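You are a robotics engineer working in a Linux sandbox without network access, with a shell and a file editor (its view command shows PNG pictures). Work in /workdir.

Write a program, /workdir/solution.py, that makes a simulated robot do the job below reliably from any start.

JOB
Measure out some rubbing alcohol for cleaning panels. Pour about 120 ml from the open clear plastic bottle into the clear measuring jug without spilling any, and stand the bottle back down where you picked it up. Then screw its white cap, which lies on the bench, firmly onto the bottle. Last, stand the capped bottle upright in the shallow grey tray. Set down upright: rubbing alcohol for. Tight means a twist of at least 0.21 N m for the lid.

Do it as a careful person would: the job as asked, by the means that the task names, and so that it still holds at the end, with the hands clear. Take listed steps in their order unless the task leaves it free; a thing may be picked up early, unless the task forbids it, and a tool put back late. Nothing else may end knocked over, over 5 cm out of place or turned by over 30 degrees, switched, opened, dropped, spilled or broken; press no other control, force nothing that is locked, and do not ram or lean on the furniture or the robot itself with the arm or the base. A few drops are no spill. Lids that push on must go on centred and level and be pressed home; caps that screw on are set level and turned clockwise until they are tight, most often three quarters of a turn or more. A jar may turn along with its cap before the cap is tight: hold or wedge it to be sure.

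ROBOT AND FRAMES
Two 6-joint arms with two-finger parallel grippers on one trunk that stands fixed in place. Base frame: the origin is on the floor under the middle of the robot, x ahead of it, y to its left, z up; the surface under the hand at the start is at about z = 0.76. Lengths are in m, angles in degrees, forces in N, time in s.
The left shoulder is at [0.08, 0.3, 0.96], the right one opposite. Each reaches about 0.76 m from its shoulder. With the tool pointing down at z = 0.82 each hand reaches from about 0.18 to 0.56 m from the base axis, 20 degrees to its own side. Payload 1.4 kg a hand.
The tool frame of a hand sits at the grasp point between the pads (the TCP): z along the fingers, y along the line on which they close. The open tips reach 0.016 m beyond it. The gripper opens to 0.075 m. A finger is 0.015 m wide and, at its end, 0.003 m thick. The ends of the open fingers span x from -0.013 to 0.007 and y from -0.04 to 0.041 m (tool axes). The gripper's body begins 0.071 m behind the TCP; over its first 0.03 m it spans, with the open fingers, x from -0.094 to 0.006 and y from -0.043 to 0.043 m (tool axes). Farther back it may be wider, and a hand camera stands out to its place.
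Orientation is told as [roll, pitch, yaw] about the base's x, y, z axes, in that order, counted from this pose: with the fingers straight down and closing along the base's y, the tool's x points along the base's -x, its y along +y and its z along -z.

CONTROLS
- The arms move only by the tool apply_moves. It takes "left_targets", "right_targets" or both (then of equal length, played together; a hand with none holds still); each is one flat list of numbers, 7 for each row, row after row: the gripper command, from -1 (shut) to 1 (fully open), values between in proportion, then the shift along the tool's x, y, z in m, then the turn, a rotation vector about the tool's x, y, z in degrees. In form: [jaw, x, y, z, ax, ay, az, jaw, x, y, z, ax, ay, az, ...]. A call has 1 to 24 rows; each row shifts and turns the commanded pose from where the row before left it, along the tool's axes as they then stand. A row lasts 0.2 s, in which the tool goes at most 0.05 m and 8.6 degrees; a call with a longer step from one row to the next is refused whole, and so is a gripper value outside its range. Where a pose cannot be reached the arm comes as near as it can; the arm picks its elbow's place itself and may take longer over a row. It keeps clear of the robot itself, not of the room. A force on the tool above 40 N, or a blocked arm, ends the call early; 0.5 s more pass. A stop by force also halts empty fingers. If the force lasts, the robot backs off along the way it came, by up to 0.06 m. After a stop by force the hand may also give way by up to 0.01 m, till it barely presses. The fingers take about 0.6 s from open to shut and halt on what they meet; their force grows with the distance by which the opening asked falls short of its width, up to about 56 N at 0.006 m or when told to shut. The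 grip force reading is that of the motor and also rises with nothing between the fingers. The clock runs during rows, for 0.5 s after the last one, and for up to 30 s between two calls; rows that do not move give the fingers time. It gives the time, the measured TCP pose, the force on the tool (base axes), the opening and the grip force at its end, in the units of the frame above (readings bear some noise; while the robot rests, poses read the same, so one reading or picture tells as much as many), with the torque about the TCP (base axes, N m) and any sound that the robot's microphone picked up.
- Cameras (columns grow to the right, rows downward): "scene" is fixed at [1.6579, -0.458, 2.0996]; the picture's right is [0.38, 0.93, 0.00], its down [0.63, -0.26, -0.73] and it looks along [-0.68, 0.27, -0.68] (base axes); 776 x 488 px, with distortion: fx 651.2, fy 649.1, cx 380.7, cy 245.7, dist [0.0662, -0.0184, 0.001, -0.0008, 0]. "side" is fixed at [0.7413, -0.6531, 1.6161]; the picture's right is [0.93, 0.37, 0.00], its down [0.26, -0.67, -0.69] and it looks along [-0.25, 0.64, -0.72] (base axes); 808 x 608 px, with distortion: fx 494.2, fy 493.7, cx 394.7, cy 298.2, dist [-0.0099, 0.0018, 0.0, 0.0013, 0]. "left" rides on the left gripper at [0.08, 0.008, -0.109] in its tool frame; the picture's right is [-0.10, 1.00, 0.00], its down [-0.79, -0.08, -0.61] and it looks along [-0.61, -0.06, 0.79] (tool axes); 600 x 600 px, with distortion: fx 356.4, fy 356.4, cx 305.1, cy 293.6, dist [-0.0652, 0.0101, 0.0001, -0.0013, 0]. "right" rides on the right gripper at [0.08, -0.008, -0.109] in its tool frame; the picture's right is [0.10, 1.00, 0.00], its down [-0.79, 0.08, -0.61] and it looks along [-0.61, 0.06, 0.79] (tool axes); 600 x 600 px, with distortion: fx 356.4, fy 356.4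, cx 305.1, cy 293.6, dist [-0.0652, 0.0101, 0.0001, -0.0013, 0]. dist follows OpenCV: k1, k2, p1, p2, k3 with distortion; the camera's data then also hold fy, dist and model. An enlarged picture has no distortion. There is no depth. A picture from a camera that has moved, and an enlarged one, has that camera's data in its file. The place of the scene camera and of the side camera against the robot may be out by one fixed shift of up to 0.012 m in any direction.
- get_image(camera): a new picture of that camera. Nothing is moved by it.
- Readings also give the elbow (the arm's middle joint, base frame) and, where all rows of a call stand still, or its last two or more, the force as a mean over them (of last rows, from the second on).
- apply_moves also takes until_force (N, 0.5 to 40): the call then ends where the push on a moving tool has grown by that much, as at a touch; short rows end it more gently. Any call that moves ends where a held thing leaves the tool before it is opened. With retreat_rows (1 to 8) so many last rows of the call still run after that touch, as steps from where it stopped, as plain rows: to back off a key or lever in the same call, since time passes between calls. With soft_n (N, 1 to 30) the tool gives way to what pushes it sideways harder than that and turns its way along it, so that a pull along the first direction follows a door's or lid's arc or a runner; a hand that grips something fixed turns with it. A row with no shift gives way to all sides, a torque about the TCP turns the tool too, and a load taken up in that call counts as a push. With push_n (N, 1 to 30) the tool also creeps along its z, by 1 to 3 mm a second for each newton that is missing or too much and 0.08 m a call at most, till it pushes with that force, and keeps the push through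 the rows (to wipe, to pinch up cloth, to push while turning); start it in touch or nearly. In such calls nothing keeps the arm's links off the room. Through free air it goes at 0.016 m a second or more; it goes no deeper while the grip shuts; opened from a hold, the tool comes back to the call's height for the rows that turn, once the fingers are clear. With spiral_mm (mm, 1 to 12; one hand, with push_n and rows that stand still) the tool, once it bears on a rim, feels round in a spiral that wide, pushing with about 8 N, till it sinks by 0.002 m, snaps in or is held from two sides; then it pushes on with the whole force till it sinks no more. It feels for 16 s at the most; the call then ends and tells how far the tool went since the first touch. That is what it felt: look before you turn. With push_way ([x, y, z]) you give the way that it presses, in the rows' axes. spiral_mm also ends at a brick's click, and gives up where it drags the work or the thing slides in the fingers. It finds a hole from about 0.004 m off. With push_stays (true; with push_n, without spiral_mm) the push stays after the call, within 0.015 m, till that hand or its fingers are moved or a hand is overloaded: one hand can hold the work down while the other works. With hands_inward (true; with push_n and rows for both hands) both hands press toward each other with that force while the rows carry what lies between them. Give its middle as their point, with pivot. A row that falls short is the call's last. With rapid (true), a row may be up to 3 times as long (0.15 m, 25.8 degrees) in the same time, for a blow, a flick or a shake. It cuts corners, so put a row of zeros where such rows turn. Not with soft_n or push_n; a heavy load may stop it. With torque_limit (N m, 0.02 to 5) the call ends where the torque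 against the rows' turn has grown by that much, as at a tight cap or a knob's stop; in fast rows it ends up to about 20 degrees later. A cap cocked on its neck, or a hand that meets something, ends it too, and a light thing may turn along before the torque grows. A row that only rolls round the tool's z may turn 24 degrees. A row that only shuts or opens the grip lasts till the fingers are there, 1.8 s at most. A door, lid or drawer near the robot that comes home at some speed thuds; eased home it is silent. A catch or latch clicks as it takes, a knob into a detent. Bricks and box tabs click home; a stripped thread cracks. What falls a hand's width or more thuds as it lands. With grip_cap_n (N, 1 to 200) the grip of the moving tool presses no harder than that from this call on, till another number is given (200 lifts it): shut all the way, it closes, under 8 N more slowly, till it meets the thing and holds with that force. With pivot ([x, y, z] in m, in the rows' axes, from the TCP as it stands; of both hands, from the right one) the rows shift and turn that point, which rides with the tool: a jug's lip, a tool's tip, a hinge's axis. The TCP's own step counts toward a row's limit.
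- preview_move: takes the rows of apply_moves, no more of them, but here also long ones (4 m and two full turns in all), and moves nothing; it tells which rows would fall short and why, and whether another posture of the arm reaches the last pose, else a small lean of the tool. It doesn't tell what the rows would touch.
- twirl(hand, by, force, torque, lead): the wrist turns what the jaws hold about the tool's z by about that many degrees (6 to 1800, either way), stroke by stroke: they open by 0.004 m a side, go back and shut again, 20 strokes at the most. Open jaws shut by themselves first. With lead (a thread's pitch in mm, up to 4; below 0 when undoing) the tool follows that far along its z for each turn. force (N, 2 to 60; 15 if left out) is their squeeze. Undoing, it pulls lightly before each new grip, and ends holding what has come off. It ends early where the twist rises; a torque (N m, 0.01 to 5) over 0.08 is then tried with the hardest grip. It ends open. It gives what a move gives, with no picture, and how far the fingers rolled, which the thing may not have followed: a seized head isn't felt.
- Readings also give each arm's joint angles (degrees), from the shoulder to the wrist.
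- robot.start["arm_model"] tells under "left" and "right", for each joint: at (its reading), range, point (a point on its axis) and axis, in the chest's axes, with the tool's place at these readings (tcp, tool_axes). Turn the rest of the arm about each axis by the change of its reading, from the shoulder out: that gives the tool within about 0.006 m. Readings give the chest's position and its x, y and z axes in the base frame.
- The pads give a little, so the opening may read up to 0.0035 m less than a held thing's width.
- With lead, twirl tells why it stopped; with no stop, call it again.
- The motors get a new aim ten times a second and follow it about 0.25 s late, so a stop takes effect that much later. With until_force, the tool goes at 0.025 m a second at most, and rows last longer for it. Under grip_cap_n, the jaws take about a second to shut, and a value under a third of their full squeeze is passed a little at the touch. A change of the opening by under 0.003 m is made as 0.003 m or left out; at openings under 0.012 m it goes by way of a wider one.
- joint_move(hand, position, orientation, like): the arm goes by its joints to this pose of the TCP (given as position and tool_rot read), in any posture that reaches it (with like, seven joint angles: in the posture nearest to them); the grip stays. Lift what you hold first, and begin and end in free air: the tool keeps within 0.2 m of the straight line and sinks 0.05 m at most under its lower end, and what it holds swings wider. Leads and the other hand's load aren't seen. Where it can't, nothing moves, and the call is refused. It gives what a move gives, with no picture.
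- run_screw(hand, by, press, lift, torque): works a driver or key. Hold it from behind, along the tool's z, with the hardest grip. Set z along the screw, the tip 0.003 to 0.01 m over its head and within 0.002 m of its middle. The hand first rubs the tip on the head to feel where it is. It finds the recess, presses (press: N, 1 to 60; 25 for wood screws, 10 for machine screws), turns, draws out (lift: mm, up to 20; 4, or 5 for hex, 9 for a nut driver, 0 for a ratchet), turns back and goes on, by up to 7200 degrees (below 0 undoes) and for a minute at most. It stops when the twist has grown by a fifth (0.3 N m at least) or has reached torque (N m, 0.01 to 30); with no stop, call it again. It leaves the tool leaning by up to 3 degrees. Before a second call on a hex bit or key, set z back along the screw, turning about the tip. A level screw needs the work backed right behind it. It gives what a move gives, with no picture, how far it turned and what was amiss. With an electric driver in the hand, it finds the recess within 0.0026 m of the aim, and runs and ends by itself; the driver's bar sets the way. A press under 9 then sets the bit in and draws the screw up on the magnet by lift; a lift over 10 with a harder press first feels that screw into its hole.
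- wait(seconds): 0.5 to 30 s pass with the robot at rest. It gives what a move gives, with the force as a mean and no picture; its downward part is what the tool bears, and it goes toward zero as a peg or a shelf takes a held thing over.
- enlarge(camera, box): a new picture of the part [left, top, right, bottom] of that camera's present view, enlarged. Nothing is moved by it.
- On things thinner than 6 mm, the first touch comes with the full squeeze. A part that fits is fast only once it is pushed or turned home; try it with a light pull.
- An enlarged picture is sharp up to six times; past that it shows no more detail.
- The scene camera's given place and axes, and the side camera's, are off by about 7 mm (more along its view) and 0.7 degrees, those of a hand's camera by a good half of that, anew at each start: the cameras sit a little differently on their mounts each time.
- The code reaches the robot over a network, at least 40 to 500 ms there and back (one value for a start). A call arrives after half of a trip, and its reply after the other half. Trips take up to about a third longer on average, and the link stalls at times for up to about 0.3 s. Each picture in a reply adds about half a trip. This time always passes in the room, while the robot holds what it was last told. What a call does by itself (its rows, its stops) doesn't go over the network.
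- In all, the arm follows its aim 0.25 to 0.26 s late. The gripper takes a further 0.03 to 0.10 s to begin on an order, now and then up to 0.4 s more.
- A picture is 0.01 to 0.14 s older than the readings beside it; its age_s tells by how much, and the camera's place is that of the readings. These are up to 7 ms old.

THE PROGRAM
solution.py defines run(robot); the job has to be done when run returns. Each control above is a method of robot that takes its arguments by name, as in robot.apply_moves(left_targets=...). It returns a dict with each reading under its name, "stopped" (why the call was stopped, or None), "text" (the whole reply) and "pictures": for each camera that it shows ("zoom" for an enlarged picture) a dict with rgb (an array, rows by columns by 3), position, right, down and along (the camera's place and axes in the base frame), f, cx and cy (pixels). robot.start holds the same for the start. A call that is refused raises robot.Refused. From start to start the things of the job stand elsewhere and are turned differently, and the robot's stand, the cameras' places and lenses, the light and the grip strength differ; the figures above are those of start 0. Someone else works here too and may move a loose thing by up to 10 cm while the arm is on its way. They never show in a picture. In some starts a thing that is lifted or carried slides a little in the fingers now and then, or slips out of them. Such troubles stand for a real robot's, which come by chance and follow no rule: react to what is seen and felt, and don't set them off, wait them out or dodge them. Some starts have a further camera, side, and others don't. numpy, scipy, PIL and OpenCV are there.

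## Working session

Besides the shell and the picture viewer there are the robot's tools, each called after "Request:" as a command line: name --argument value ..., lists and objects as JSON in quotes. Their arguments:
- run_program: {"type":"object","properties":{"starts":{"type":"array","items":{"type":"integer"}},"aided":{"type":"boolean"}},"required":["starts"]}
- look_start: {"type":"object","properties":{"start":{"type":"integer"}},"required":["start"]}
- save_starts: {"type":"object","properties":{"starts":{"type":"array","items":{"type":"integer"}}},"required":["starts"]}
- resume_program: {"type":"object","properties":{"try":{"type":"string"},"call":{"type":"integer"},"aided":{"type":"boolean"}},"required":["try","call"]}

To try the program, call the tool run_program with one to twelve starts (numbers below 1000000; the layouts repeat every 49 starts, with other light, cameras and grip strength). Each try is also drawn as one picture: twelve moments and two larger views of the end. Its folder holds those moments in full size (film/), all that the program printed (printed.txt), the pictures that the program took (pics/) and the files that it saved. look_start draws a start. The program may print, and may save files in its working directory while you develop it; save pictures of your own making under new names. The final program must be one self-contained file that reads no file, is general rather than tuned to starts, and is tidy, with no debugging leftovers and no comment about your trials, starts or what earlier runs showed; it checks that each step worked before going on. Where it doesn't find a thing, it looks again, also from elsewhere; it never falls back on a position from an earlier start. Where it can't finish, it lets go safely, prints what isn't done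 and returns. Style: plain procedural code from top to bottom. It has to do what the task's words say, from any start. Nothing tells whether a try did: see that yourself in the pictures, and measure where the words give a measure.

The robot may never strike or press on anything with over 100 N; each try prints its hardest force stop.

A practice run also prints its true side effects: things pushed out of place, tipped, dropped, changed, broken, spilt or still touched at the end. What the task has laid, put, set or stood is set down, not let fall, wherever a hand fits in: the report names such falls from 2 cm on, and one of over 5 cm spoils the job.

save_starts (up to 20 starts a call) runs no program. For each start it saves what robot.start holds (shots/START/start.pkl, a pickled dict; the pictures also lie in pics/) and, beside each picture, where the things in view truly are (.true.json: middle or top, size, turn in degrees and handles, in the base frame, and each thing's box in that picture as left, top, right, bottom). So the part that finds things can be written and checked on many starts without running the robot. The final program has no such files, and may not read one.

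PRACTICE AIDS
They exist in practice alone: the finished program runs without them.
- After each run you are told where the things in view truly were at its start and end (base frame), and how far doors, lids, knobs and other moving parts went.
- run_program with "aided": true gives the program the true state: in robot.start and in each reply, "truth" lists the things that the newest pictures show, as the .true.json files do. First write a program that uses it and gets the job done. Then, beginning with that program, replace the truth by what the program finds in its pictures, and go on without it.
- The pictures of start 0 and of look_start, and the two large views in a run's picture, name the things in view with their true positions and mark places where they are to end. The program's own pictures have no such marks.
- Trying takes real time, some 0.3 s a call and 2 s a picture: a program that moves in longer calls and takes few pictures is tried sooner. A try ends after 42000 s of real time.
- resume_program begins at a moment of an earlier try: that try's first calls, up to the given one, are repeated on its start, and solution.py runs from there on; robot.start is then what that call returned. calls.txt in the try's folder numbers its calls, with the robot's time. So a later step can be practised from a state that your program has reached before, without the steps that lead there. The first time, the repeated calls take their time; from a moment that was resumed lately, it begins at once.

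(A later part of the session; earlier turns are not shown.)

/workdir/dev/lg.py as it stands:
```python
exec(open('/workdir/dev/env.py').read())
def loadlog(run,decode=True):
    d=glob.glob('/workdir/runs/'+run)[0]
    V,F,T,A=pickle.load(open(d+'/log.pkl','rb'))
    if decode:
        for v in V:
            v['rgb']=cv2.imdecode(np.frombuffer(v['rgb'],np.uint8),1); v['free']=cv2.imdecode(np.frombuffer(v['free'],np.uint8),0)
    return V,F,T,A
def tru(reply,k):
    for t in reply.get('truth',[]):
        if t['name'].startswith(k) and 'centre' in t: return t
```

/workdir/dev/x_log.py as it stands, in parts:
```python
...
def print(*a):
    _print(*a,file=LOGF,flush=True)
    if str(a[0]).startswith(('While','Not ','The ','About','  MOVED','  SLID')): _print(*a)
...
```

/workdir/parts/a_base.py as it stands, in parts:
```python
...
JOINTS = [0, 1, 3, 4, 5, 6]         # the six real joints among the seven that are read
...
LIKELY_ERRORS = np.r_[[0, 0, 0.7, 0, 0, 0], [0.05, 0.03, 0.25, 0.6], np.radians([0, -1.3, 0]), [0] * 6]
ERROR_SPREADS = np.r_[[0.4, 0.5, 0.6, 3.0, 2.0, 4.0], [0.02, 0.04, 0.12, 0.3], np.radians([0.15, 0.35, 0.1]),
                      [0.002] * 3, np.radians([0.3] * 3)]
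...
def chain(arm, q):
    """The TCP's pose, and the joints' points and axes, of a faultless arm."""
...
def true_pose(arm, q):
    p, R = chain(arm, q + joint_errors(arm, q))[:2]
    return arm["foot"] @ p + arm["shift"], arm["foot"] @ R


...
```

```bash
cd /workdir && grep -v "  jug " runs/019_start109/log.txt | cut -c1-230 | head -90
```

```text
  find bottle 8 [ 0.6525 -0.0891  0.76  ] err [-0. -0.] 
  find cap 8 [ 0.5805 -0.08    0.76  ]  
  find jug 8 [0.576  0.2795 0.76  ] err [2. 3.] 
  find tray 8 [ 0.5825 -0.3385  0.76  ] err [ 0. -1.] 
  find bottle 1 [ 0.6523 -0.0875  0.76  ] err [-1.  1.] moved 2
set_jaw l t 48.9 (73) 0.075 p [ 0.5391 -0.0203  0.9633] R[ 0.653 -0.089  0.839]/0/46 L[ 0.58  -0.08   0.768]/0/-90 gap 0.075 0.1
  fit 9 near bottle see_near<see_standing<take_hold<pick_up 52.3 d [-1.8  3.3 -0.9] lean 0.0 sc 0.33
  fit 10 near bottle see_near<see_standing<take_hold<pick_up 61.8 d [ 1.5 -2.1 -0.6] lean 0.0 sc 0.39
set_jaw l t 96.5 (671) 0.000 p [ 0.6576 -0.0897  0.8297] R[ 0.653 -0.088  0.839]/0/46 L[ 0.58  -0.08   0.768]/0/-90 gap 0.0577 24.7
take_hold l t 96.5 (671)  R[ 0.653 -0.088  0.839]/0/46 L[ 0.58  -0.08   0.768]/0/-90 gap 0.0577 24.7
  fit 11 near bottle see_near<check_held<pick_up<pour 100.5 d [ 3.3 -2.7 -0.1] lean 2.4 sc 0.32
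pick_up l t 100.5 (680)  R[ 0.645 -0.082  0.855]/2/45 L[ 0.58  -0.08   0.768]/0/-90 gap 0.0577 24.2
  SLID 107.5 rub [ 7. -0.  4.] ['command', 'play', 'go', 'go_to']
  find jug 1 [0.5749 0.2798 0.76  ] err [1. 3.] moved 1
  fit 13 near bottle see_near<check_held<pour 119.5 d [ 4.6 -2.3 -9.1] lean 4.8 sc 0.27
tilt_bottle l t 125.7 (727) 60 -> 57.3 R[0.571 0.316 0.997]/57/27 L[ 0.58  -0.08   0.768]/0/-90 gap 0.0575 23.6
  fit 14 near bottle see_near<check_held<pour 125.7 d [ 0.6 -1.  -0.6] lean 0.8 sc 0.37
  fit 15 jug foot make_gauge<pour 158.4 d [ 0.9 -2.4  1. ] lean 0.0 sc 0.34
tilt_bottle l t 167.8 (1252) 92 -> 91.5 R[0.557 0.358 0.959]/92/12 L[ 0.58  -0.08   0.768]/0/-90 gap 0.0575 22.7
tilt_bottle l t 206.4 (2087) 94 -> 95.0 R[0.558 0.361 0.967]/95/10 L[ 0.58  -0.08   0.768]/0/-90 gap 0.0573 22.3
tilt_bottle l t 210.2 (2213) 50 -> 52.3 R[0.57  0.302 0.986]/53/29 L[ 0.58  -0.08   0.768]/0/-90 gap 0.0573 22.2
tilt_bottle l t 217.2 (2240) 0 -> 0.5 R[0.574 0.279 1.015]/1/40 L[ 0.58  -0.08   0.768]/0/-90 gap 0.0573 21.9
About 120 ml are in the jug.
pour l t 225.4 (2260)  R[0.574 0.279 1.015]/1/40 L[ 0.58  -0.08   0.768]/0/-90 gap 0.0573 21.8
bring_over l t 236.8 (2290) [ 0.6521 -0.0863  0.76  ] az -33 R[ 0.651 -0.085  0.877]/1/42 L[ 0.58  -0.08   0.768]/0/-90 gap 0.0573 22.2
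  fit 25 near bottle see_near<check_held<set_down<carry_bottle 236.8 d [ 1.8 -0.8 -2.8] lean 1.8 sc 0.26
set_jaw l t 250.1 (2327) 0.075 p [ 0.6542 -0.0877  0.8382] R[ 0.647 -0.085  0.839]/0/42 L[ 0.58  -0.08   0.768]/0/-90 gap 0.075 0.1
back_out l t 252.6 (2332)  R[ 0.647 -0.085  0.839]/0/42 L[ 0.58  -0.08   0.768]/0/-90 gap 0.075 0.1
  fit 26 near bottle see_near<see_standing<let_go<set_down 252.6 d [-5.6  5.2  1. ] lean 0.0 sc 0.30
set_down l t 258.9 (2343)  R[ 0.647 -0.085  0.839]/0/42 gap 0.075 0.1
plan_capping l t 258.9 (2344) left first False [0.5505 0.06   0.76  ] az 90 R[ 0.647 -0.085  0.839]/0/42 gap 0.075 0.1
  find bottle 1 [ 0.6471 -0.0846  0.76  ] err [0. 0.] moved 4
set_jaw r t 268.2 (2359) 0.075 p [ 0.5517 -0.1059  0.9899] R[ 0.647 -0.085  0.839]/0/42 L[ 0.58  -0.08   0.768]/0/-90 gap 0.075 0.1
  fit 28 near bottle see_near<see_standing<take_hold<pick_up 272.5 d [-0.9 -2.8 -1.4] lean 0.0 sc 0.31
  fit 29 near bottle see_near<see_standing<take_hold<pick_up 278.5 d [0.8 0.8 0.4] lean 0.0 sc 0.40
set_jaw r t 282.2 (2385) 0.000 p [ 0.6521 -0.0847  0.8308] R[ 0.647 -0.086  0.839]/0/42 L[ 0.58  -0.08   0.768]/0/-90 gap 0.058 24.3
take_hold r t 282.2 (2385)  R[ 0.647 -0.086  0.839]/0/42 L[ 0.58  -0.08   0.768]/0/-90 gap 0.058 24.3
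  fit 30 near bottle see_near<check_held<pick_up<pick_bottle_for 286.0 d [2.4 0.6 0.1] lean 0.7 sc 0.35
pick_up r t 286.0 (2399)  R[ 0.645 -0.088  0.873]/1/41 L[ 0.58  -0.08   0.768]/0/-90 gap 0.058 24.1
bring_over r t 293.1 (2417) [0.5505 0.06   0.76  ] az 36 R[0.552 0.059 0.881]/0/58 L[ 0.58  -0.08   0.768]/0/-90 gap 0.058 24.3
  fit 31 near bottle see_near<check_held<set_down<carry_bottle 293.1 d [ 0.7  0.5 -0.5] lean 0.5 sc 0.30
set_jaw r t 301.3 (2441) 0.075 p [0.5534 0.0615 0.8314] R[0.549 0.057 0.839]/0/58 L[ 0.58  -0.08   0.768]/0/-90 gap 0.075 0.1
back_out r t 303.8 (2445)  R[0.549 0.057 0.839]/0/58 L[ 0.58  -0.08   0.768]/0/-90 gap 0.075 0.1
  fit 32 near bottle see_near<see_standing<let_go<set_down 303.8 d [-2.5 -2.5 -0.3] lean 0.0 sc 0.29
set_down r t 309.9 (2457)  R[0.549 0.057 0.839]/0/58 gap 0.075 0.1
  find cap 1 [ 0.5831 -0.0781  0.76  ] err [3. 2.] moved 3
set_jaw l t 321.1 (2477) 0.055 p [ 0.5225 -0.0709  0.8752] R[0.549 0.057 0.839]/0/58 L[ 0.58  -0.08   0.768]/0/-90 gap 0.055 0.0
  fit 34 near cap see_near<see_standing<take_hold<pick_up 322.8 d [-2.5  0.4  1.5] lean 0.0 sc 0.58
  fit 35 near cap see_near<see_standing<take_hold<pick_up 326.7 d [ 0.2 -0.5 -0.5] lean 0.0 sc 0.52
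set_jaw l t 331.4 (2498) 0.000 p [ 0.5755 -0.0752  0.7827] R[0.549 0.057 0.839]/0/58 L[ 0.581 -0.08   0.768]/0/-90 gap 0.0308 21.1
take_hold l t 331.4 (2498)  R[0.549 0.057 0.839]/0/58 L[ 0.581 -0.08   0.768]/0/-90 gap 0.0308 21.1
  fit 36 near cap see_near<check_held<pick_up<screw_cap 335.2 d [1.9 0.5 2.3] lean 0.4 sc 0.47
pick_up l t 335.2 (2937)  R[0.549 0.057 0.839]/0/58 L[ 0.581 -0.079  0.807]/0/-90 gap 0.0308 21.2
set_jaw r t 383.9 (3006) 0.075 p [ 0.3178 -0.358   1.0792] R[0.549 0.057 0.839]/0/58 L[0.546 0.053 0.956]/1/-106 gap 0.075 0.1
  fit 37 near bottle see_near<see_standing<take_hold<screw_cap 391.0 d [ 1.7  1.3 -1.2] lean 0.0 sc 0.24
  fit 38 near bottle see_near<see_standing<take_hold<screw_cap 400.8 d [-0.   0.3 -0.2] lean 0.0 sc 0.31
set_jaw r t 404.7 (3052) 0.000 p [0.5503 0.0561 0.847 ] R[0.55  0.058 0.839]/1/57 L[0.546 0.054 0.957]/1/-106 gap 0.0591 24.2
take_hold r t 404.7 (3052)  R[0.55  0.058 0.839]/1/57 L[0.546 0.054 0.957]/1/-106 gap 0.0591 24.2
  fit 39 near cap see_near<check_held<screw_cap 404.7 d [-0.2 -0.  -1.8] lean 0.6 sc 0.48
  fit 40 near cap see_cap<seat_cap<screw_cap 408.2 d [ 0.2 -1.1 -0.2] lean 0.8 sc 0.37
  fit 40 neck see_cap<seat_cap<screw_cap 408.2 d [3.5 1.5 2. ] lean 0.0 sc 0.36
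see_cap l t 408.2 (3065) off 4.4 h 175.3 lean 0.9 R[0.55  0.058 0.839]/1/58 L[0.548 0.055 0.943]/1/-106 gap 0.0308 20.9
  fit 41 near cap see_cap<seat_cap<screw_cap 413.4 d [0.1 0.3 0. ] lean 0.6 sc 0.37
  fit 41 neck see_cap<seat_cap<screw_cap 413.4 d [-0.3  0.1 -0.3] lean 0.0 sc 0.38
see_cap l t 413.4 (3079) off 0.6 h 162.5 lean 0.8 R[0.55  0.058 0.839]/1/58 L[0.552 0.058 0.931]/1/-106 gap 0.0308 20.8
  SLID 417.5 lid [ 3. -0.  4.] ['command', 'play', 'follow', 'move']
  SLID 425.1 lid [ 18. -15.  11.] ['command', 'play', 'follow', 'swivel']
swivel l t 425.1 (3112) -50 az -91 stop False tq 0.16 -0.13 R[0.55  0.058 0.839]/0/58 L[0.551 0.058 0.916]/0/-153 gap 0.0306 21.3
  STOP 429.1 ['command', 'seat_cap', 'screw_cap'] stopped in row 11 (left hand): the force on the tool passed its limit at 40 N (the readings are from after the stop); the commanded pose is now the measured one
  SLID 429.1 lid [-18.  10. -15.] ['command', 'seat_cap', 'screw_cap']
While screwing the cap on: stopped in row 11 (left hand): the force on the tool passed its limit at 40 N (the readings are from after the stop); the commanded pose is now the measured one.
  SLID 430.9 lid [ 6. -3.  5.] ['command', 'set_jaw', 'let_go', 'regroup']
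set_jaw r t 430.9 (3130) 0.075 p [0.5537 0.0553 0.8473] R[0.554 0.057 0.839]/0/57 L[0.554 0.057 0.916]/0/-153 gap 0.075 0.1
back_out r t 433.4 (3136)  R[0.554 0.057 0.839]/0/57 L[0.554 0.057 0.916]/0/-153 gap 0.075 0.0
  fit 42 near bottle see_near<see_standing<let_go<regroup 433.4 d [-1.7 -3.2 -0. ] lean 0.0 sc 0.23
  MOVED 444.0 rub [  13. -106.  -12.] 56 ['command', 'play', 'go', 'go_to', 'bring_over']
  SLID 444.0 lid [-5. 13. -9.] ['command', 'play', 'go', 'go_to']
  MOVED 446.9 rub [-64.  30. -34.] 93 ['command', 'play', 'follow', 'move', 'settle']
  MOVED 451.1 rub [ 3. -4. -1.] 94 ['command', 'play', 'follow', 'move', 'settle']
bring_over l t 451.1 (3183) [ 0.5808 -0.0782  0.76  ] az -36 R[ 0.505 -0.023  0.793]/94/32 L[ 0.567 -0.069  0.788]/94/-129 gap 0.0308 21.5
  fit 43 near cap see_near<check_held<set_down<regroup 451.1 d [ 0.1  1.6 13.5] lean 3.6 sc 0.07
  MOVED 453.6 rub [ 13. -11.  -1.] 90 ['command', 'play', 'follow', 'move', 'set_down']
  MOVED 463.1 rub [ 4. -1.  0.] 92 ['command', 'set_down', 'regroup']
While screwing the cap on: the cap does not stand yet.
set_jaw r t 467.6 (3227) 0.075 p [ 0.3129 -0.3556  1.0801] R[ 0.524 -0.036  0.791]/92/45 L[ 0.586 -0.082  0.789]/92/-128 gap 0.075 0.1
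While screwing the cap on: the right hand cannot back out.
set_jaw r t 469.4 (3232) 0.075 p [ 0.3129 -0.3556  1.08  ] R[ 0.524 -0.036  0.791]/92/45 L[ 0.586 -0.082  0.789]/92/-128 gap 0.075 0.0
While screwing the cap on: the right hand cannot back out.
set_jaw r t 471.3 (3236) 0.075 p [ 0.3129 -0.3556  1.08  ] R[ 0.525 -0.036  0.791]/92/45 L[ 0.586 -0.082  0.789]/92/-128 gap 0.075 0.2
While screwing the cap on: the right hand cannot back out.
```

```bash
cd /workdir && cat > /tmp/a.py <<'E'
exec(open('/workdir/dev/lg.py').read())
V,F,T,A=loadlog('019_start109',False)
for t,h,st,r,sent,poses in T:
    if 404<t<432:
        q=np.array(r['left_joint angles'])[JOINTS]
        lid=tru(r,'lid')
        print(t,h[0],st[-2:],'F',r['left_wrist_force'],'Tq',r['left_torque'],'RF',r['right_wrist_force'])
        print('     q',q,'lead',(sent-q).round(1) if h=='left' else '','p',poses['left'][0][0],'read',r['left_position'],lid and lid['centre'])
E
python3 /tmp/a.py; grep -n "" runs/019_start109/calls.txt | sed -n 125,150p | cut -c1-200
```

```text
404.7 r ['take_hold', 'screw_cap'] F [2.8, -2.5, 1.2] Tq [0.05, 0.04, 0.09] RF [-1.8, -0.9, 2.6]
     q [ 25.5  31.2  71.4  35.   80.9 -12.9] lead  p [0.5407 0.0614 0.9721] read [0.5391, 0.053, 0.9852] [0.546, 0.054, 0.957]
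407.1 l ['follow', 'move'] F [6.4, -3.8, 1.8] Tq [0.06, 0.1, 0.09] RF [0.8, -0.6, 1.8]
     q [ 25.3  31.2  74.6  31.2  80.5 -13.5] lead [-0.3 -1.3  1.2 -0.7 -0.4 -0.3] p [0.5438 0.0619 0.9589] read [0.5422, 0.0534, 0.9721] [0.548, 0.054, 0.944]
408.2 l ['follow', 'move'] F [1.2, 0.5, 0.0] Tq [-0.03, 0.0, -0.01] RF [0.3, -0.4, 2.2]
     q [ 25.3  31.2  74.8  31.1  80.7 -13.5] lead [-0.3 -1.3  1.1 -0.5 -0.4 -0.2] p [0.5433 0.0623 0.9577] read [0.5418, 0.0538, 0.9709] [0.548, 0.055, 0.943]
410.8 l ['follow', 'move'] F [-3.4, 0.9, -1.4] Tq [0.03, -0.07, 0.01] RF [0.1, -0.9, 0.9]
     q [ 24.8  31.3  74.9  30.3  80.4 -13.6] lead [-0.3  0.   1.2 -0.5 -0.3 -0. ] p [0.547  0.0647 0.958 ] read [0.5454, 0.0564, 0.9714] [0.552, 0.057, 0.945]
412.2 l ['follow', 'move'] F [3.9, -1.4, 2.8] Tq [0.05, 0.03, 0.0] RF [0.3, -0.5, 1.5]
     q [ 24.8  32.7  75.1  30.1  80.4 -13.6] lead [-0.4  0.   1.1 -0.3 -0.4  0.1] p [0.5471 0.0652 0.9448] read [0.5457, 0.0567, 0.9577] [0.552, 0.058, 0.931]
413.4 l ['follow', 'move'] F [0.4, 0.2, 1.0] Tq [0.01, -0.01, 0.02] RF [0.0, -0.8, 1.5]
     q [ 24.7  32.7  75.1  30.1  80.4 -13.6] lead [-0.3  0.   0.9 -0.1 -0.4  0.3] p [0.547  0.0653 0.9446] read [0.5456, 0.0568, 0.9575] [0.552, 0.058, 0.931]
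415.9 l ['follow', 'move'] F [-2.0, -0.1, 0.2] Tq [0.03, -0.03, 0.0] RF [1.0, -1.2, 1.5]
     q [ 24.6  32.8  75.2  30.1  80.  -13.2] lead [-0.3 -0.1  1.5 -0.8 -0.5  0.5] p [0.5468 0.0654 0.9433] read [0.5454, 0.0569, 0.9561] [0.552, 0.058, 0.93]
417.5 l ['follow', 'move'] F [1.2, -1.5, 1.5] Tq [0.1, 0.02, 0.0] RF [-0.2, -0.6, 1.0]
     q [ 24.6  32.9  76.8  28.6  80.  -12.7] lead [-0.4 -0.3  1.1 -0.6 -0.6  0.2] p [0.5458 0.0657 0.9357] read [0.5445, 0.0571, 0.9485] [0.551, 0.058, 0.918]
418.7 l ['follow', 'move'] F [0.9, -0.7, 2.1] Tq [0.06, 0.05, 0.07] RF [0.5, -0.2, 1.2]
     q [ 24.6  32.9  76.8  28.6  80.  -12.7] lead [-0.3 -0.4  1.6 -1.3 -0.6 -0.1] p [0.5458 0.0658 0.9355] read [0.5445, 0.0572, 0.9483] [0.551, 0.058, 0.918]
420.5 l ['follow', 'move'] F [4.2, -2.5, 5.0] Tq [0.16, 0.17, 0.06] RF [0.2, -0.3, 1.1]
     q [ 24.5  32.7  77.6  27.5  79.8 -13. ] lead [-0.2 -0.1  2.4 -2.4 -0.4  0. ] p [0.5465 0.0656 0.9338] read [0.5452, 0.057, 0.9467] [0.552, 0.058, 0.917]
425.1 l ['follow', 'swivel'] F [-10.3, 2.6, 2.3] Tq [0.04, 0.32, 0.16] RF [-0.6, -0.5, 0.9]
     q [ 18.7  57.1  29.1  71.   52.1 -66.9] lead [ 0.1  1.4  3.2  0.9  1.1 -1.3] p [0.5658 0.0619 0.9537] read [0.5635, 0.0551, 0.961] [0.551, 0.058, 0.916]
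429.1 l ['seat_cap', 'screw_cap'] F [11.3, -2.5, 2.0] Tq [0.06, 0.05, -0.05] RF [0.9, -0.3, -0.7]
     q [ 18.5  60.3  27.9  73.3  51.6 -66.4] lead [-0.1  0.2 -0.5  0.2  0.  -0. ] p [0.5602 0.0653 0.9298] read [0.5579, 0.0584, 0.9358] [0.553, 0.058, 0.916]
430.9 r ['let_go', 'regroup'] F [9.8, -1.6, 3.8] Tq [0.15, 0.18, 0.03] RF [1.4, 0.9, 0.6]
     q [ 18.5  59.7  27.4  72.6  51.6 -66.4] lead  p [0.5638 0.0638 0.9377] read [0.5614, 0.057, 0.9442] [0.554, 0.057, 0.916]
125:125 391.0 s apply_moves
126:126 391.5 s get_image
127:127 393.1 s apply_moves
128:128 394.4 s apply_moves
129:129 395.6 s apply_moves
130:130 398.2 s apply_moves
131:131 399.5 s apply_moves
132:132 400.8 s apply_moves
133:133 401.8 s get_image
134:134 404.7 s apply_moves
135:135 405.2 s enlarge
136:136 407.1 s apply_moves
137:137 408.2 s apply_moves
138:138 408.8 s enlarge
139:139 410.8 s apply_moves
140:140 412.2 s apply_moves
141:141 413.4 s apply_moves
142:142 413.9 s enlarge
143:143 415.9 s apply_moves
144:144 417.5 s apply_moves
145:145 418.7 s apply_moves
146:146 420.5 s apply_moves
147:147 425.1 s apply_moves
148:148 429.1 s apply_moves
149:149 430.9 s apply_moves
150:150 433.4 s apply_moves
```

```bash
cd /workdir && cat > /tmp/a.py <<'E'
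exec(open('/workdir/dev/lg.py').read())
V,F,T,A=loadlog('019_start109',False)
print((LIKELY_ERRORS+A['left']['errors']*ERROR_SPREADS).round(3),len(A['left']['levelled']))
for t,h,st,r,sent,poses in T:
    if 330<t<470:
        q=np.array(r['left_joint angles'])[JOINTS]
        lid=tru(r,'lid'); p,R=poses['left'][0]
        if lid: print(t,h[0],st[-2:],q,(1000*R.T@(lid['centre']-p)).round(1),r['left_finger_gap'],r['left_wrist_force'])
print(A['left']['range'])
E
python3 /tmp/a.py; ls runs/019_start109/film
```

```text
[-0.118  0.111  0.831  3.467 -1.533 -0.093  0.056  0.033  0.259  0.613 -0.    -0.021  0.     0.     0.     0.001  0.    -0.005  0.   ] 6
331.4 l ['take_hold', 'pick_up'] [39.  67.4 49.8 19.4 99.1 10.3] [ 3.9 -1.9 15.9] 0.0308 [-3.2, 1.6, 1.3]
333.2 l ['follow', 'move'] [38.9 67.1 48.8 22.3 99.1 10.2] [ 5.2 -2.3 15.7] 0.0308 [-0.7, 1.0, -2.2]
335.2 l ['follow', 'move'] [39.  64.8 45.9 26.1 99.3 10.5] [ 4.5 -0.6 15.8] 0.0308 [-1.5, 1.2, -1.1]
380.4 l ['go', 'go_to'] [ 25.6  31.3  70.   36.2  81.3 -12.3] [ 3.5 -2.1 17.2] 0.0308 [5.5, -3.7, 0.1]
382.1 l ['follow', 'move'] [ 25.6  31.3  71.3  35.   80.9 -12.9] [ 2.9 -2.3 17.6] 0.0308 [5.7, -3.1, 1.4]
383.9 r ['take_hold', 'screw_cap'] [ 25.6  31.3  71.3  35.   80.9 -12.9] [ 2.9 -2.3 17.6] 0.0308 [5.4, -2.3, 1.2]
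388.5 r ['go', 'go_to'] [ 25.6  31.3  71.3  35.   80.9 -12.9] [ 2.7 -1.7 16.6] 0.0308 [4.6, -3.6, 0.9]
389.8 r ['follow', 'move'] [ 25.6  31.3  71.3  35.   80.9 -12.9] [ 2.7 -1.7 16.6] 0.0308 [4.3, -2.9, 0.7]
391.0 r ['follow', 'move'] [ 25.5  31.3  71.4  35.   80.9 -12.9] [ 2.7 -1.7 16.8] 0.0308 [4.9, -2.1, 0.8]
393.1 r ['follow', 'move'] [ 25.5  31.2  71.4  35.   80.9 -12.9] [ 2.6 -1.8 16.8] 0.0308 [4.2, -2.4, 1.4]
394.4 r ['follow', 'move'] [ 25.5  31.2  71.4  35.   80.9 -12.9] [ 2.6 -1.8 16.8] 0.0308 [3.7, -2.9, 1.1]
395.6 r ['follow', 'move'] [ 25.5  31.2  71.4  35.   80.9 -12.9] [ 2.7 -1.8 16.9] 0.0308 [4.1, -1.5, 0.8]
398.2 r ['follow', 'move'] [ 25.5  31.2  71.4  35.   80.9 -12.9] [ 2.6 -1.9 16.9] 0.0308 [4.8, -2.7, 1.0]
399.5 r ['follow', 'move'] [ 25.5  31.2  71.4  35.   80.9 -12.9] [ 2.7 -1.9 17. ] 0.0308 [4.7, -2.2, 0.9]
400.8 r ['follow', 'move'] [ 25.5  31.2  71.4  35.   80.9 -12.9] [ 2.7 -1.9 17. ] 0.0308 [3.8, -3.1, 0.9]
404.7 r ['take_hold', 'screw_cap'] [ 25.5  31.2  71.4  35.   80.9 -12.9] [ 2.6 -2.  17.3] 0.0308 [2.8, -2.5, 1.2]
407.1 l ['follow', 'move'] [ 25.3  31.2  74.6  31.2  80.5 -13.5] [ 3.  -3.1 16.8] 0.0308 [6.4, -3.8, 1.8]
408.2 l ['follow', 'move'] [ 25.3  31.2  74.8  31.1  80.7 -13.5] [ 2.9 -2.4 16.6] 0.0308 [1.2, 0.5, 0.0]
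410.8 l ['follow', 'move'] [ 24.8  31.3  74.9  30.3  80.4 -13.6] [ 1.6 -2.5 15.7] 0.0308 [-3.4, 0.9, -1.4]
412.2 l ['follow', 'move'] [ 24.8  32.7  75.1  30.1  80.4 -13.6] [ 2.1 -2.1 16. ] 0.0308 [3.9, -1.4, 2.8]
413.4 l ['follow', 'move'] [ 24.7  32.7  75.1  30.1  80.4 -13.6] [ 1.8 -2.1 16. ] 0.0308 [0.4, 0.2, 1.0]
415.9 l ['follow', 'move'] [ 24.6  32.8  75.2  30.1  80.  -13.2] [ 1.5 -2.  15.9] 0.0308 [-2.0, -0.1, 0.2]
417.5 l ['follow', 'move'] [ 24.6  32.9  76.8  28.6  80.  -12.7] [ 4.1 -2.1 19.5] 0.0306 [1.2, -1.5, 1.5]
418.7 l ['follow', 'move'] [ 24.6  32.9  76.8  28.6  80.  -12.7] [ 4.  -2.2 19.4] 0.0306 [0.9, -0.7, 2.1]
420.5 l ['follow', 'move'] [ 24.5  32.7  77.6  27.5  79.8 -13. ] [ 3.6 -1.8 18.8] 0.0306 [4.2, -2.5, 5.0]
425.1 l ['follow', 'swivel'] [ 18.7  57.1  29.1  71.   52.1 -66.9] [ 21.6 -17.1  30. ] 0.0306 [-10.3, 2.6, 2.3]
429.1 l ['seat_cap', 'screw_cap'] [ 18.5  60.3  27.9  73.3  51.6 -66.4] [ 3.7 -6.9 15.3] 0.0306 [11.3, -2.5, 2.0]
430.9 r ['let_go', 'regroup'] [ 18.5  59.7  27.4  72.6  51.6 -66.4] [ 9.3 -9.9 20.7] 0.0306 [9.8, -1.6, 3.8]
433.4 r ['back_out', 'let_go'] [ 18.5  59.5  27.7  72.5  51.6 -66.4] [ 9.3 -9.7 20.5] 0.0306 [8.0, -1.5, 2.6]
438.9 r ['go', 'rest'] [ 18.5  59.5  27.9  72.4  51.5 -66.4] [ 9.3 -9.8 20.5] 0.0306 [8.0, -1.5, 2.9]
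444.0 l ['go', 'go_to'] [37.1 61.2 45.6 18.2 93.1 -0.2] [ 4.4  3.4 11.8] 0.0311 [1.7, -0.5, 4.3]
446.9 l ['follow', 'move'] [37.4 65.4 47.6 28.3 91.6  2.7] [ 4.7  2.  11.8] 0.0308 [-7.0, 4.7, 1.9]
448.7 l ['follow', 'move'] [37.5 65.2 48.2 27.7 91.6  2.6] [ 6.1  1.7 12.3] 0.0308 [-3.2, 2.7, 1.3]
451.1 l ['follow', 'move'] [37.5 64.5 49.6 25.2 91.3  2.2] [ 6.6  0.8 13. ] 0.0308 [2.5, -2.2, -1.5]
453.6 l ['follow', 'move'] [37.6 64.6 50.9 19.3 91.3  2.1] [ 5.5  0.8 12.1] 0.0308 [-2.1, 0.2, -0.9]
455.2 l ['follow', 'move'] [37.6 64.8 51.4 18.2 91.3  2.1] [ 5.7 -0.4 11.3] 0.0306 [1.3, -1.2, 3.0]
456.6 l ['follow', 'move'] [37.5 65.4 50.5 19.  91.3  2.1] [ 4.1 -0.7 11.1] 0.0306 [-8.0, 5.6, 3.1]
458.0 l ['follow', 'move'] [37.5 65.3 50.7 18.6 91.5  2.2] [ 5.  -0.7 11.5] 0.0306 [6.7, -4.6, 5.8]
460.1 l ['follow', 'move'] [37.5 65.4 51.1 18.2 91.5  2.1] [ 3.7 -1.9 10.1] 0.0306 [-3.5, 1.3, 9.9]
463.1 l ['set_down', 'regroup'] [37.4 66.  49.3 18.9 91.8  1.6] [ 5.1 -2.1 11.7] 0.0306 [-3.6, 2.0, 1.7]
464.3 l ['set_down', 'regroup'] [37.4 66.2 49.1 18.9 91.8  1.5] [ 5.1 -2.1 11.1] 0.0306 [-4.6, 3.1, 4.0]
465.7 l ['set_down', 'regroup'] [37.4 66.3 48.9 18.9 91.8  1.5] [ 5.2 -2.3 10.4] 0.0306 [0.0, 0.5, 5.4]
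467.6 r ['set_jaw', 'regroup'] [37.4 66.3 48.9 18.9 91.8  1.5] [ 4.6 -1.8 10.8] 0.0306 [-1.1, 0.8, 6.1]
469.4 r ['set_jaw', 'regroup'] [37.4 66.3 48.9 18.8 91.8  1.5] [ 4.6 -1.8 10.8] 0.0306 [-0.5, 0.9, 6.0]
[[-148.  173.]
 [ -88.  118.]
 [   2.  175.]
 [ -88.   88.]
 [   2.  178.]
 [-118.  118.]]
00_0s.png
01_21s.png
02_46s.png
03_92s.png
04_114s.png
05_158s.png
06_204s.png
07_245s.png
08_291s.png
09_346s.png
10_425s.png
11_480s.png
```

View /workdir/runs/019_start109/film/10_425s.png

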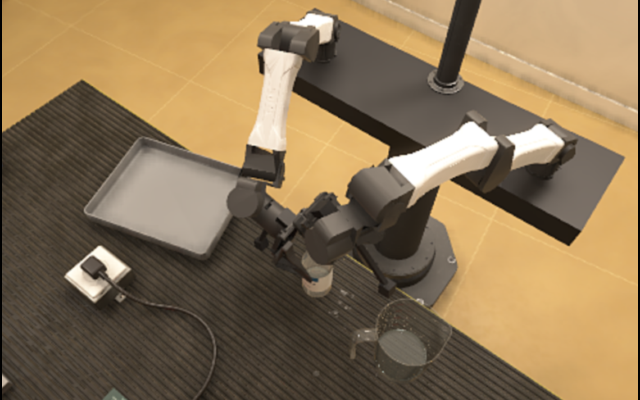

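```bash
cd /workdir && grep -v "  jug " runs/019_start113/log.txt | cut -c1-200 | sed -n 24,90p
```

```text
tilt_bottle l t 285.4 (2525) 99 -> 98.8 R[0.461 0.488 0.971]/97/29 L[0.43  0.02  0.768]/0/-90 gap 0.0575 21.6
tilt_bottle l t 293.1 (2972) 50 -> 51.7 R[0.49  0.44  0.994]/49/25 L[0.43  0.02  0.768]/0/-90 gap 0.0575 21.3
tilt_bottle l t 330.8 (3053) 0 -> 0.6 R[0.503 0.418 1.014]/4/27 L[0.43  0.02  0.768]/0/-90 gap 0.0575 21.0
About 123 ml are in the jug.
pour l t 340.9 (3074)  R[0.502 0.419 1.014]/4/27 gap 0.0575 21.5
  SLID 347.3 rub [1. 2. 4.] ['command', 'play', 'go', 'go_to']
bring_over l t 352.1 (3101) [0.524  0.0718 0.76  ] az -26 R[0.528 0.073 0.876]/5/19 L[0.43  0.02  0.768]/0/-90 gap 0.0575 21.5
  fit 31 near bottle see_near<check_held<set_down<carry_bottle 352.1 d [ 7.3 -2.6 -2.2] lean 5.2 sc 0.31
set_jaw l t 361.9 (3123) 0.075 p [0.5303 0.0688 0.8371] R[0.528 0.072 0.839]/0/19 L[0.43  0.02  0.768]/0/-90 gap 0.075 0.0
back_out l t 364.5 (3126)  R[0.528 0.072 0.839]/0/19 L[0.43  0.02  0.768]/0/-90 gap 0.075 0.1
  fit 32 near bottle see_near<see_standing<let_go<set_down 364.5 d [-2.4  1.2  0.9] lean 0.0 sc 0.31
set_down l t 369.9 (3133)  R[0.528 0.072 0.839]/0/19 gap 0.075 0.1
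plan_capping l t 369.9 (3136) left first True [0.4905 0.06   0.76  ] az 90 R[0.528 0.072 0.839]/0/19 gap 0.075 0.1
  find cap 1 [0.4279 0.0208 0.76  ] err [-2.  1.] moved 4
set_jaw l t 381.9 (3151) 0.055 p [0.3879 0.0312 0.8884] R[0.528 0.072 0.839]/0/19 L[0.43  0.02  0.768]/0/-90 gap 0.0547 0.1
  fit 34 near cap see_near<see_standing<take_hold<pick_up 384.7 d [-0.8  2.7  0.8] lean 0.0 sc 0.61
  fit 35 near cap see_near<see_standing<take_hold<pick_up 396.5 d [-1.7 -2.3  0. ] lean 0.0 sc 0.47
set_jaw l t 402.2 (3179) 0.000 p [0.4244 0.026  0.783 ] R[0.528 0.072 0.839]/0/19 L[0.43  0.02  0.768]/0/-90 gap 0.0306 21.7
take_hold l t 402.2 (3179)  R[0.528 0.072 0.839]/0/19 L[0.43  0.02  0.768]/0/-90 gap 0.0306 21.7
  fit 36 near cap see_near<check_held<pick_up<screw_cap 406.1 d [0.3 0.4 0.3] lean 0.9 sc 0.38
pick_up l t 406.1 (3189)  R[0.528 0.072 0.839]/0/19 L[0.43  0.02  0.807]/0/-90 gap 0.0306 21.7
  SLID 413.3 lid [ 0. -5. -2.] ['command', 'play', 'go', 'rest']
  find bottle 1 [0.5272 0.0723 0.76  ] err [-1.  0.] moved 5
set_jaw r t 424.1 (3224) 0.075 p [0.4355 0.0174 0.9865] R[0.528 0.072 0.839]/0/19 L[0.317 0.357 1.069]/16/-44 gap 0.075 0.0
  fit 38 near bottle see_near<see_standing<take_hold<pick_up 428.6 d [-2.1 -1.   0.2] lean 0.0 sc 0.29
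  fit 39 near bottle see_near<see_standing<take_hold<pick_up 441.3 d [ 2.6 -1.6 -1.1] lean 0.0 sc 0.40
set_jaw r t 446.5 (3271) 0.000 p [0.535  0.0717 0.8329] R[0.528 0.073 0.839]/1/20 L[0.318 0.358 1.07 ]/15/-44 gap 0.0575 22.0
take_hold r t 446.5 (3271)  R[0.528 0.073 0.839]/1/20 L[0.318 0.358 1.07 ]/15/-44 gap 0.0575 22.0
  fit 40 near bottle see_near<check_held<pick_up<pick_bottle_for 450.6 d [ 2.6  1.3 -0. ] lean 1.3 sc 0.34
pick_up r t 450.6 (3286)  R[0.527 0.07  0.874]/1/19 L[0.318 0.358 1.07 ]/15/-44 gap 0.0575 21.8
bring_over r t 455.0 (3296) [0.4905 0.06   0.76  ] az 10 R[0.492 0.06  0.88 ]/1/21 L[0.318 0.358 1.07 ]/15/-44 gap 0.0575 22.0
  fit 41 near bottle see_near<check_held<set_down<carry_bottle 455.0 d [ 0.2 -0.4  0.8] lean 0.2 sc 0.34
set_jaw r t 465.6 (3328) 0.075 p [0.4977 0.0596 0.8316] R[0.49  0.06  0.839]/0/21 L[0.318 0.358 1.07 ]/15/-44 gap 0.075 0.0
back_out r t 468.2 (3334)  R[0.49  0.06  0.839]/0/21 L[0.318 0.358 1.07 ]/15/-44 gap 0.075 0.0
  fit 42 near bottle see_near<see_standing<let_go<set_down 468.2 d [-4.8  0.7  1. ] lean 0.0 sc 0.29
set_down r t 476.9 (3354)  R[0.49  0.06  0.839]/0/21 L[0.318 0.358 1.071]/15/-44 gap 0.075 0.0
  SLID 482.7 lid [-1.  4.  2.] ['command', 'play', 'go', 'go_to']
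set_jaw r t 486.5 (3374) 0.075 p [ 0.3167 -0.3596  1.0777] R[0.49  0.06  0.839]/0/21 L[0.491 0.059 0.962]/1/-65 gap 0.075 0.1
  fit 43 near bottle see_near<see_standing<take_hold<screw_cap 492.9 d [-0.9 -5.3 -3.1] lean 0.0 sc 0.09
While screwing the cap on: the bottle does not stand where the hand expects it.
set_jaw r t 495.9 (3395) 0.075 p [ 0.4877 -0.0191  0.8627] R[0.49  0.06  0.839]/0/21 L[0.491 0.059 0.963]/1/-65 gap 0.075 0.1
back_out r t 498.6 (3401)  R[0.49  0.06  0.839]/0/21 L[0.491 0.059 0.963]/1/-65 gap 0.075 0.0
bring_over l t 508.7 (3421) [0.4254 0.0211 0.76  ] az -47 R[0.49  0.06  0.839]/0/21 L[0.43  0.02  0.807]/1/-70 gap 0.0306 21.4
  fit 44 near cap see_near<check_held<set_down<regroup 508.7 d [ 6.9 -6.4 13.5] lean 0.7 sc 0.28
  MOVED 517.5 rub [5. 4. 1.] 4 ['command', 'set_jaw', 'let_go', 'set_down', 'regroup']
set_jaw l t 517.5 (3440) 0.055 p [0.4215 0.025  0.7827] R[0.495 0.064 0.84 ]/4/21 L[0.429 0.02  0.768]/0/-70 gap 0.0545 0.0
  MOVED 520.4 rub [-5. -3. -1.] 0 ['command', 'play', 'back_out', 'let_go', 'set_down']
back_out l t 520.4 (3444)  R[0.49  0.061 0.839]/0/20 L[0.429 0.02  0.768]/0/-70 gap 0.0545 0.1
  fit 45 near cap see_near<see_standing<let_go<set_down 520.4 d [2.5 0.9 0.5] lean 0.0 sc 0.54
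set_down l t 525.7 (3452)  R[0.49  0.061 0.839]/0/20 gap 0.0545 0.0
regroup l t 525.7 (3452)  R[0.49  0.061 0.839]/0/20 gap 0.0545 0.0
plan_capping l t 525.7 (3456) right first False [0.4256 0.1    0.76  ] az -80 R[0.49  0.061 0.839]/0/20 gap 0.0545 0.0
  find bottle 1 [0.4888 0.0606 0.76  ] err [-1. -0.] moved 2
set_jaw r t 538.1 (3474) 0.075 p [0.4006 0.0023 0.9868] R[0.49  0.061 0.839]/0/20 L[0.429 0.02  0.768]/0/-70 gap 0.075 0.1
  fit 47 near bottle see_near<see_standing<take_hold<pick_up 545.9 d [-1.7 -1.6  0.9] lean 0.0 sc 0.30
  fit 48 near bottle see_near<see_standing<take_hold<pick_up 554.1 d [ 2.4 -1.3 -0.7] lean 0.0 sc 0.31
set_jaw r t 559.4 (3503) 0.000 p [0.4963 0.059  0.8333] R[0.49  0.06  0.839]/0/20 L[0.429 0.02  0.768]/0/-70 gap 0.0575 21.9
take_hold r t 559.4 (3503)  R[0.49  0.06  0.839]/0/20 L[0.429 0.02  0.768]/0/-70 gap 0.0575 21.9
  fit 49 near bottle see_near<check_held<pick_up<pick_bottle_for 563.5 d [ 2.2  0.7 -0.8] lean 0.8 sc 0.37
pick_up r t 563.5 (3513)  R[0.489 0.059 0.875]/1/20 L[0.429 0.02  0.768]/0/-70 gap 0.0575 21.8
bring_over r t 568.2 (3523) [0.4256 0.1    0.76  ] az 28 R[0.427 0.099 0.881]/1/37 L[0.429 0.02  0.768]/0/-70 gap 0.0575 21.9
  fit 50 near bottle see_near<check_held<set_down<carry_bottle 568.2 d [-0.1  0.5  0.5] lean 0.1 sc 0.35
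set_jaw r t 580.4 (3549) 0.075 p [0.431  0.1021 0.833 ] R[0.424 0.101 0.839]/0/38 L[0.429 0.02  0.768]/0/-70 gap 0.075 0.0
back_out r t 583.0 (3552)  R[0.424 0.101 0.839]/0/38 L[0.429 0.02  0.768]/0/-70 gap 0.075 0.0
  fit 51 near bottle see_near<see_standing<let_go<set_down 583.0 d [-3.5 -0.2  0.8] lean 0.0 sc 0.28
set_down r t 590.0 (3563)  R[0.424 0.101 0.839]/0/38 gap 0.075 0.0
  find cap 1 [0.4299 0.0199 0.76  ] err [ 1. -0.] moved 4
```

```bash
cd /workdir && cat > /tmp/a.py <<'E'
exec(open('/workdir/dev/lg.py').read())
for run in ('018_start0','018_start1'):
  V,F,T,A=loadlog(run,False)
  print(run,len(T[0]))
  for e in T:
    t,h,st,r,sent=e[:5]
    if 'swivel' in st or 'seat_cap' in st:
        q=np.array(r[h+'_joint angles'])[JOINTS]
        lid=tru(r,'lid'); p,R=true_pose(A[h],q)
        if lid: print(t,h[0],st[-1:],q,(sent-q).round(1),(1000*R.T@(lid['centre']-p)).round(1),r[h+'_finger_gap'],r[h+'_wrist_force'])
E
python3 /tmp/a.py | cut -c1-180 | head -70
```

```text
018_start0 6
229.6 l ['swivel'] [ 31.9  31.1  64.1  70.9  49.6 -72.2] [-0.2  1.2 -0.5  0.9  0.  -0.9] [ 3.3 -1.9 14.2] 0.0307 [-6.0, 2.4, -0.5]
231.2 l ['screw_cap'] [ 31.9  31.2  63.8  71.1  49.6 -72.3] [-0.2 -0.7  0.6 -0.6  0.1 -0. ] [ 3.8 -2.3 14.7] 0.0307 [5.6, -2.5, 2.9]
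236.3 l ['swivel'] [39.1 12.1 94.3 31.3 81.7 -6.6] [ 0.  -0.8  0.5 -0.5  0.  -0. ] [ 7.3 -8.8  9.4] 0.0496 [0.1, -0.6, -0.1]
247.2 l ['swivel'] [ 31.2  29.5  65.6  70.8  49.3 -72.6] [-0.  -0.1 -0.1  0.3 -0.9 -0.7] [ 2.4 -2.4 18.6] 0.0307 [-5.7, 2.0, 0.4]
251.7 l ['swivel'] [39.5  9.2 97.3 31.  81.2 -7.8] [ 0.3 -1.   0.8 -0.7  0.7  0.4] [ 2.  -3.3 14.7] 0.0496 [3.2, -2.3, -0.1]
261.0 l ['swivel'] [ 31.6  28.1  67.5  69.5  50.5 -71.7] [-0.1  0.2 -0.6  1.1 -1.  -1. ] [ 1.1 -1.9 18.1] 0.0304 [-1.2, -0.5, 0.4]
265.4 l ['swivel'] [40.2  9.2 96.8 32.2 82.7 -7.8] [ 0.1 -1.   0.7 -0.6  0.3  0.4] [ 1.3 -3.1 14.4] 0.0506 [2.9, -1.3, 1.4]
275.0 l ['swivel'] [ 31.8  28.1  67.3  69.9  50.8 -71.9] [-0.2  0.4 -1.1  1.6 -1.  -0.9] [ 2.  -2.1 17.8] 0.0304 [-5.3, 1.4, -0.1]
279.4 l ['swivel'] [40.2  9.3 96.1 33.2 82.8 -7.2] [ 0.1 -0.6  0.3 -0.4  0.2 -0. ] [ 2.2 -2.1 15.9] 0.0496 [3.9, -2.3, 2.0]
289.5 l ['swivel'] [ 35.3  11.6  92.7  38.7  66.4 -28.7] [-0.   0.  -0.1  0.1  0.1  0. ] [-0.1 -1.6 17.5] 0.0307 [0.7, 0.1, -0.2]
293.4 l ['swivel'] [39.5  8.2 98.2 31.6 82.4 -7.1] [ 0.2 -0.5  0.1 -0.1  0.2  0.2] [-1.2 -4.9 15.8] 0.0496 [5.9, -4.0, 2.0]
298.8 l ['swivel'] [39.2  8.4 97.5 31.9 80.1 -8.7] [-0.1  0.1 -0.1 -0.  -0.1 -0.1] [ 3.2 -1.6 17.4] 0.0304 [2.1, -0.2, 0.6]
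301.6 l ['swivel'] [39.4  8.4 97.5 31.9 81.7 -6.8] [ 0.2 -0.1  0.2 -0.4  0.2  0.3] [ 3.3 -3.6 18.2] 0.0506 [1.2, -0.7, 1.3]
018_start1 6
468.2 l ['swivel'] [ 31.5  33.9  61.3  73.5  49.2 -83.2] [ 0.9 -0.1 -0.2  0.6  0.1  0. ] [ 2.6 -1.4 15. ] 0.0306 [-6.2, 2.9, -1.8]
469.4 l ['screw_cap'] [ 31.6  33.9  61.   73.8  49.2 -83.2] [ 0.8 -0.6 -0.1  1.2 -0.1  0.5] [ 4.  -1.  15.5] 0.0306 [-3.8, 1.5, -2.0]
474.7 l ['swivel'] [ 38.5  13.9  94.4  31.7  80.6 -16.5] [ 1.  -1.9  0.4  0.3  0.2  0.8] [ 0.6 -7.3  7.6] 0.0496 [4.4, -2.1, 1.6]
484.9 l ['swivel'] [ 31.5  31.1  64.6  71.5  49.8 -81.5] [ 1.  -0.3 -1.4  1.7 -1.1 -0.7] [ 2.3 -0.8 17.6] 0.0306 [-4.7, 1.8, -2.5]
489.4 l ['swivel'] [ 39.7  11.   96.2  32.1  81.8 -17.1] [ 1.3 -1.8  0.4  0.1  0.3  0.6] [ 0.6 -1.9 15.1] 0.0496 [4.7, -2.6, 2.4]
500.4 l ['swivel'] [ 32.1  30.4  65.1  71.6  51.8 -80.8] [ 0.9 -0.7 -1.1  2.1 -2.1 -0.8] [ 1.  -0.4 17.2] 0.0306 [-4.4, 1.7, 1.4]
504.9 l ['swivel'] [ 40.2  10.7  95.9  33.1  82.7 -17.3] [ 1.1 -1.6 -0.   0.6  0.1  0.9] [ 1.3 -0.7 15.5] 0.0496 [5.1, -3.0, 0.4]
516.7 l ['swivel'] [ 32.   31.1  63.4  73.2  51.4 -81.8] [ 1.  -1.1 -0.7  1.6 -1.3 -0.5] [ 2.5 -0.7 18.5] 0.0305 [-8.4, 3.4, 0.2]
521.2 l ['swivel'] [ 40.2   9.9  96.4  32.8  82.9 -17.1] [ 1.1 -1.5 -0.1  0.7 -0.   0.7] [ 1.3 -0.2 18.5] 0.0494 [3.2, -2.2, -0.3]
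530.2 l ['swivel'] [ 36.2  13.2  91.5  39.   69.3 -35.2] [-0.  -0.  -0.   0.   0.   0.1] [ 0.8 -1.2 18.6] 0.0306 [0.7, -1.1, -0.2]
533.5 l ['swivel'] [ 40.   10.3  96.2  33.1  83.5 -16.7] [-0.1 -0.4  0.2 -0.1 -0.2  0.2] [ 0.5 -3.3 18.5] 0.0496 [4.8, -1.4, 1.3]
539.3 l ['swivel'] [ 39.6  10.2  96.6  32.3  81.7 -18. ] [-0.  0. -0.  0.  0.  0.] [ 2.  -2.  17.7] 0.0305 [0.9, -0.2, 0.5]
542.2 l ['swivel'] [ 39.7  10.2  96.6  32.3  82.9 -16.5] [ 0.2 -0.1  0.2 -0.2  0.2  0.2] [ 1.7 -3.1 18.9] 0.0494 [2.4, -0.1, 1.2]
```

```bash
cd /workdir && ls runs/019_start109/pics | head -8; ls runs/019_start109/pics | wc -l; cat runs/019_start109/printed.txt; sed -n 1,3p runs/019_start109/calls.txt; python3 - <<'E'
exec(open('/workdir/dev/lg.py').read())
V,F,T,A=loadlog('019_start109',False)
for t,h,st,r,sent,poses in T:
    if 420<t<430: print({k:v for k,v in r.items() if k!='truth' and not k.startswith('right')}); print(sent, chain(A['left'],sent)[0])
E
```

```text
000_left.json
000_left.png
000_right.json
000_right.png
000_scene.json
000_scene.png
000_side.json
000_side.png
96
  SLID 107.5 rub [ 7. -0.  4.] ['command', 'play', 'go', 'go_to']
About 120 ml are in the jug.
  SLID 417.5 lid [ 3. -0.  4.] ['command', 'play', 'follow', 'move']
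  SLID 425.1 lid [ 18. -15.  11.] ['command', 'play', 'follow', 'swivel']
  SLID 429.1 lid [-18.  10. -15.] ['command', 'seat_cap', 'screw_cap']
While screwing the cap on: stopped in row 11 (left hand): the force on the tool passed its limit at 40 N (the readings are from after the stop); the commanded pose is now the measured one.
  SLID 430.9 lid [ 6. -3.  5.] ['command', 'set_jaw', 'let_go', 'regroup']
  MOVED 444.0 rub [  13. -106.  -12.] 56 ['command', 'play', 'go', 'go_to', 'bring_over']
  SLID 444.0 lid [-5. 13. -9.] ['command', 'play', 'go', 'go_to']
  MOVED 446.9 rub [-64.  30. -34.] 93 ['command', 'play', 'follow', 'move', 'settle']
  MOVED 451.1 rub [ 3. -4. -1.] 94 ['command', 'play', 'follow', 'move', 'settle']
  MOVED 453.6 rub [ 13. -11.  -1.] 90 ['command', 'play', 'follow', 'move', 'set_down']
  MOVED 463.1 rub [ 4. -1.  0.] 92 ['command', 'set_down', 'regroup']
While screwing the cap on: the cap does not stand yet.
While screwing the cap on: the right hand cannot back out.
While screwing the cap on: the right hand cannot back out.
While screwing the cap on: the right hand cannot back out.
While screwing the cap on: the right hand cannot back out.
While screwing the cap on: the right hand cannot back out.
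While screwing the cap on: the right hand cannot back out.
While clearing the hands: the right hand cannot back out.
Not done: screwing the cap on; standing the bottle in the tray.
1 1.9 s apply_moves
2 4.0 s apply_moves
3 5.2 s apply_moves
{'stopped': None, 't': 420.5, 'left_position': [0.5452, 0.057, 0.9467], 'left_tool_rot': [1.8, -43.1, -42.2], 'left_wrist_force': [4.2, -2.5, 5.0], 'left_torque': [0.16, 0.17, 0.06], 'left_finger_gap': 0.0306, 'left_finger_force': 20.6, 'left_joint angles': [24.5, 32.7, 0.0, 77.6, 27.5, 79.8, -13.0], 'left_elbow': [0.208, 0.2319, 1.182], "left joints allow a turn about the tool's z of": [100.0, -130.0], 'chest position': [-0.0001, -0.0001, 0.9599], 'chest axes': [[1.0, 0.0, 0.0001], [0.0, 1.0, 0.0], [-0.0001, 0.0, 1.0]]}
[ 24.3319  32.6009  80.0298  25.1291  79.4491 -12.9926] [0.5441 0.0583 0.9375]
{'stopped': None, 't': 425.1, 'left_position': [0.5635, 0.0551, 0.961], 'left_tool_rot': [10.5, -42.3, -97.7], 'left_wrist_force': [-10.3, 2.6, 2.3], 'left_torque': [0.04, 0.32, 0.16], 'left_finger_gap': 0.0306, 'left_finger_force': 21.3, 'left_joint angles': [18.7, 57.1, 0.0, 29.1, 71.0, 52.1, -66.9], 'left_elbow': [0.2891, 0.2221, 1.103], "left joints allow a turn about the tool's z of": [50.0, 0.0], 'chest position': [-0.0001, -0.0001, 0.9599], 'chest axes': [[1.0, 0.0, 0.0001], [0.0, 1.0, 0.0], [-0.0001, 0.0, 1.0]]}
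[ 18.767   58.54    32.3295  71.8733  53.219  -68.241 ] [0.5539 0.0616 0.928 ]
{'stopped': 'stopped in row 11 (left hand): the force on the tool passed its limit at 40 N (the readings are from after the stop); the commanded pose is now the measured one', 't': 429.1, 'left_position': [0.5579, 0.0584, 0.9358], 'left_tool_rot': [4.3, -41.8, -93.0], 'left_wrist_force': [11.3, -2.5, 2.0], 'left_torque': [0.06, 0.05, -0.05], 'left_finger_gap': 0.0306, 'left_finger_force': 20.5, 'left_joint angles': [18.5, 60.3, 0.0, 27.9, 73.3, 51.6, -66.4], 'left_elbow': [0.296, 0.2211, 1.091], "left joints allow a turn about the tool's z of": [50.0, 0.0], 'chest position': [0.0, -0.0001, 0.9599], 'chest axes': [[1.0, 0.0, 0.0], [0.0, 1.0, 0.0], [0.0, 0.0, 1.0]], 'stops so far': '1, the hardest at 40 N', 'stopped in row 11 (left hand)': 'the force on the tool passed its limit at 40 N (the readings are from after the stop); the commanded pose is now the measured one'}
[ 18.448   60.4803  27.4477  73.5391  51.6347 -66.4152] [0.5579 0.0584 0.9358]
```

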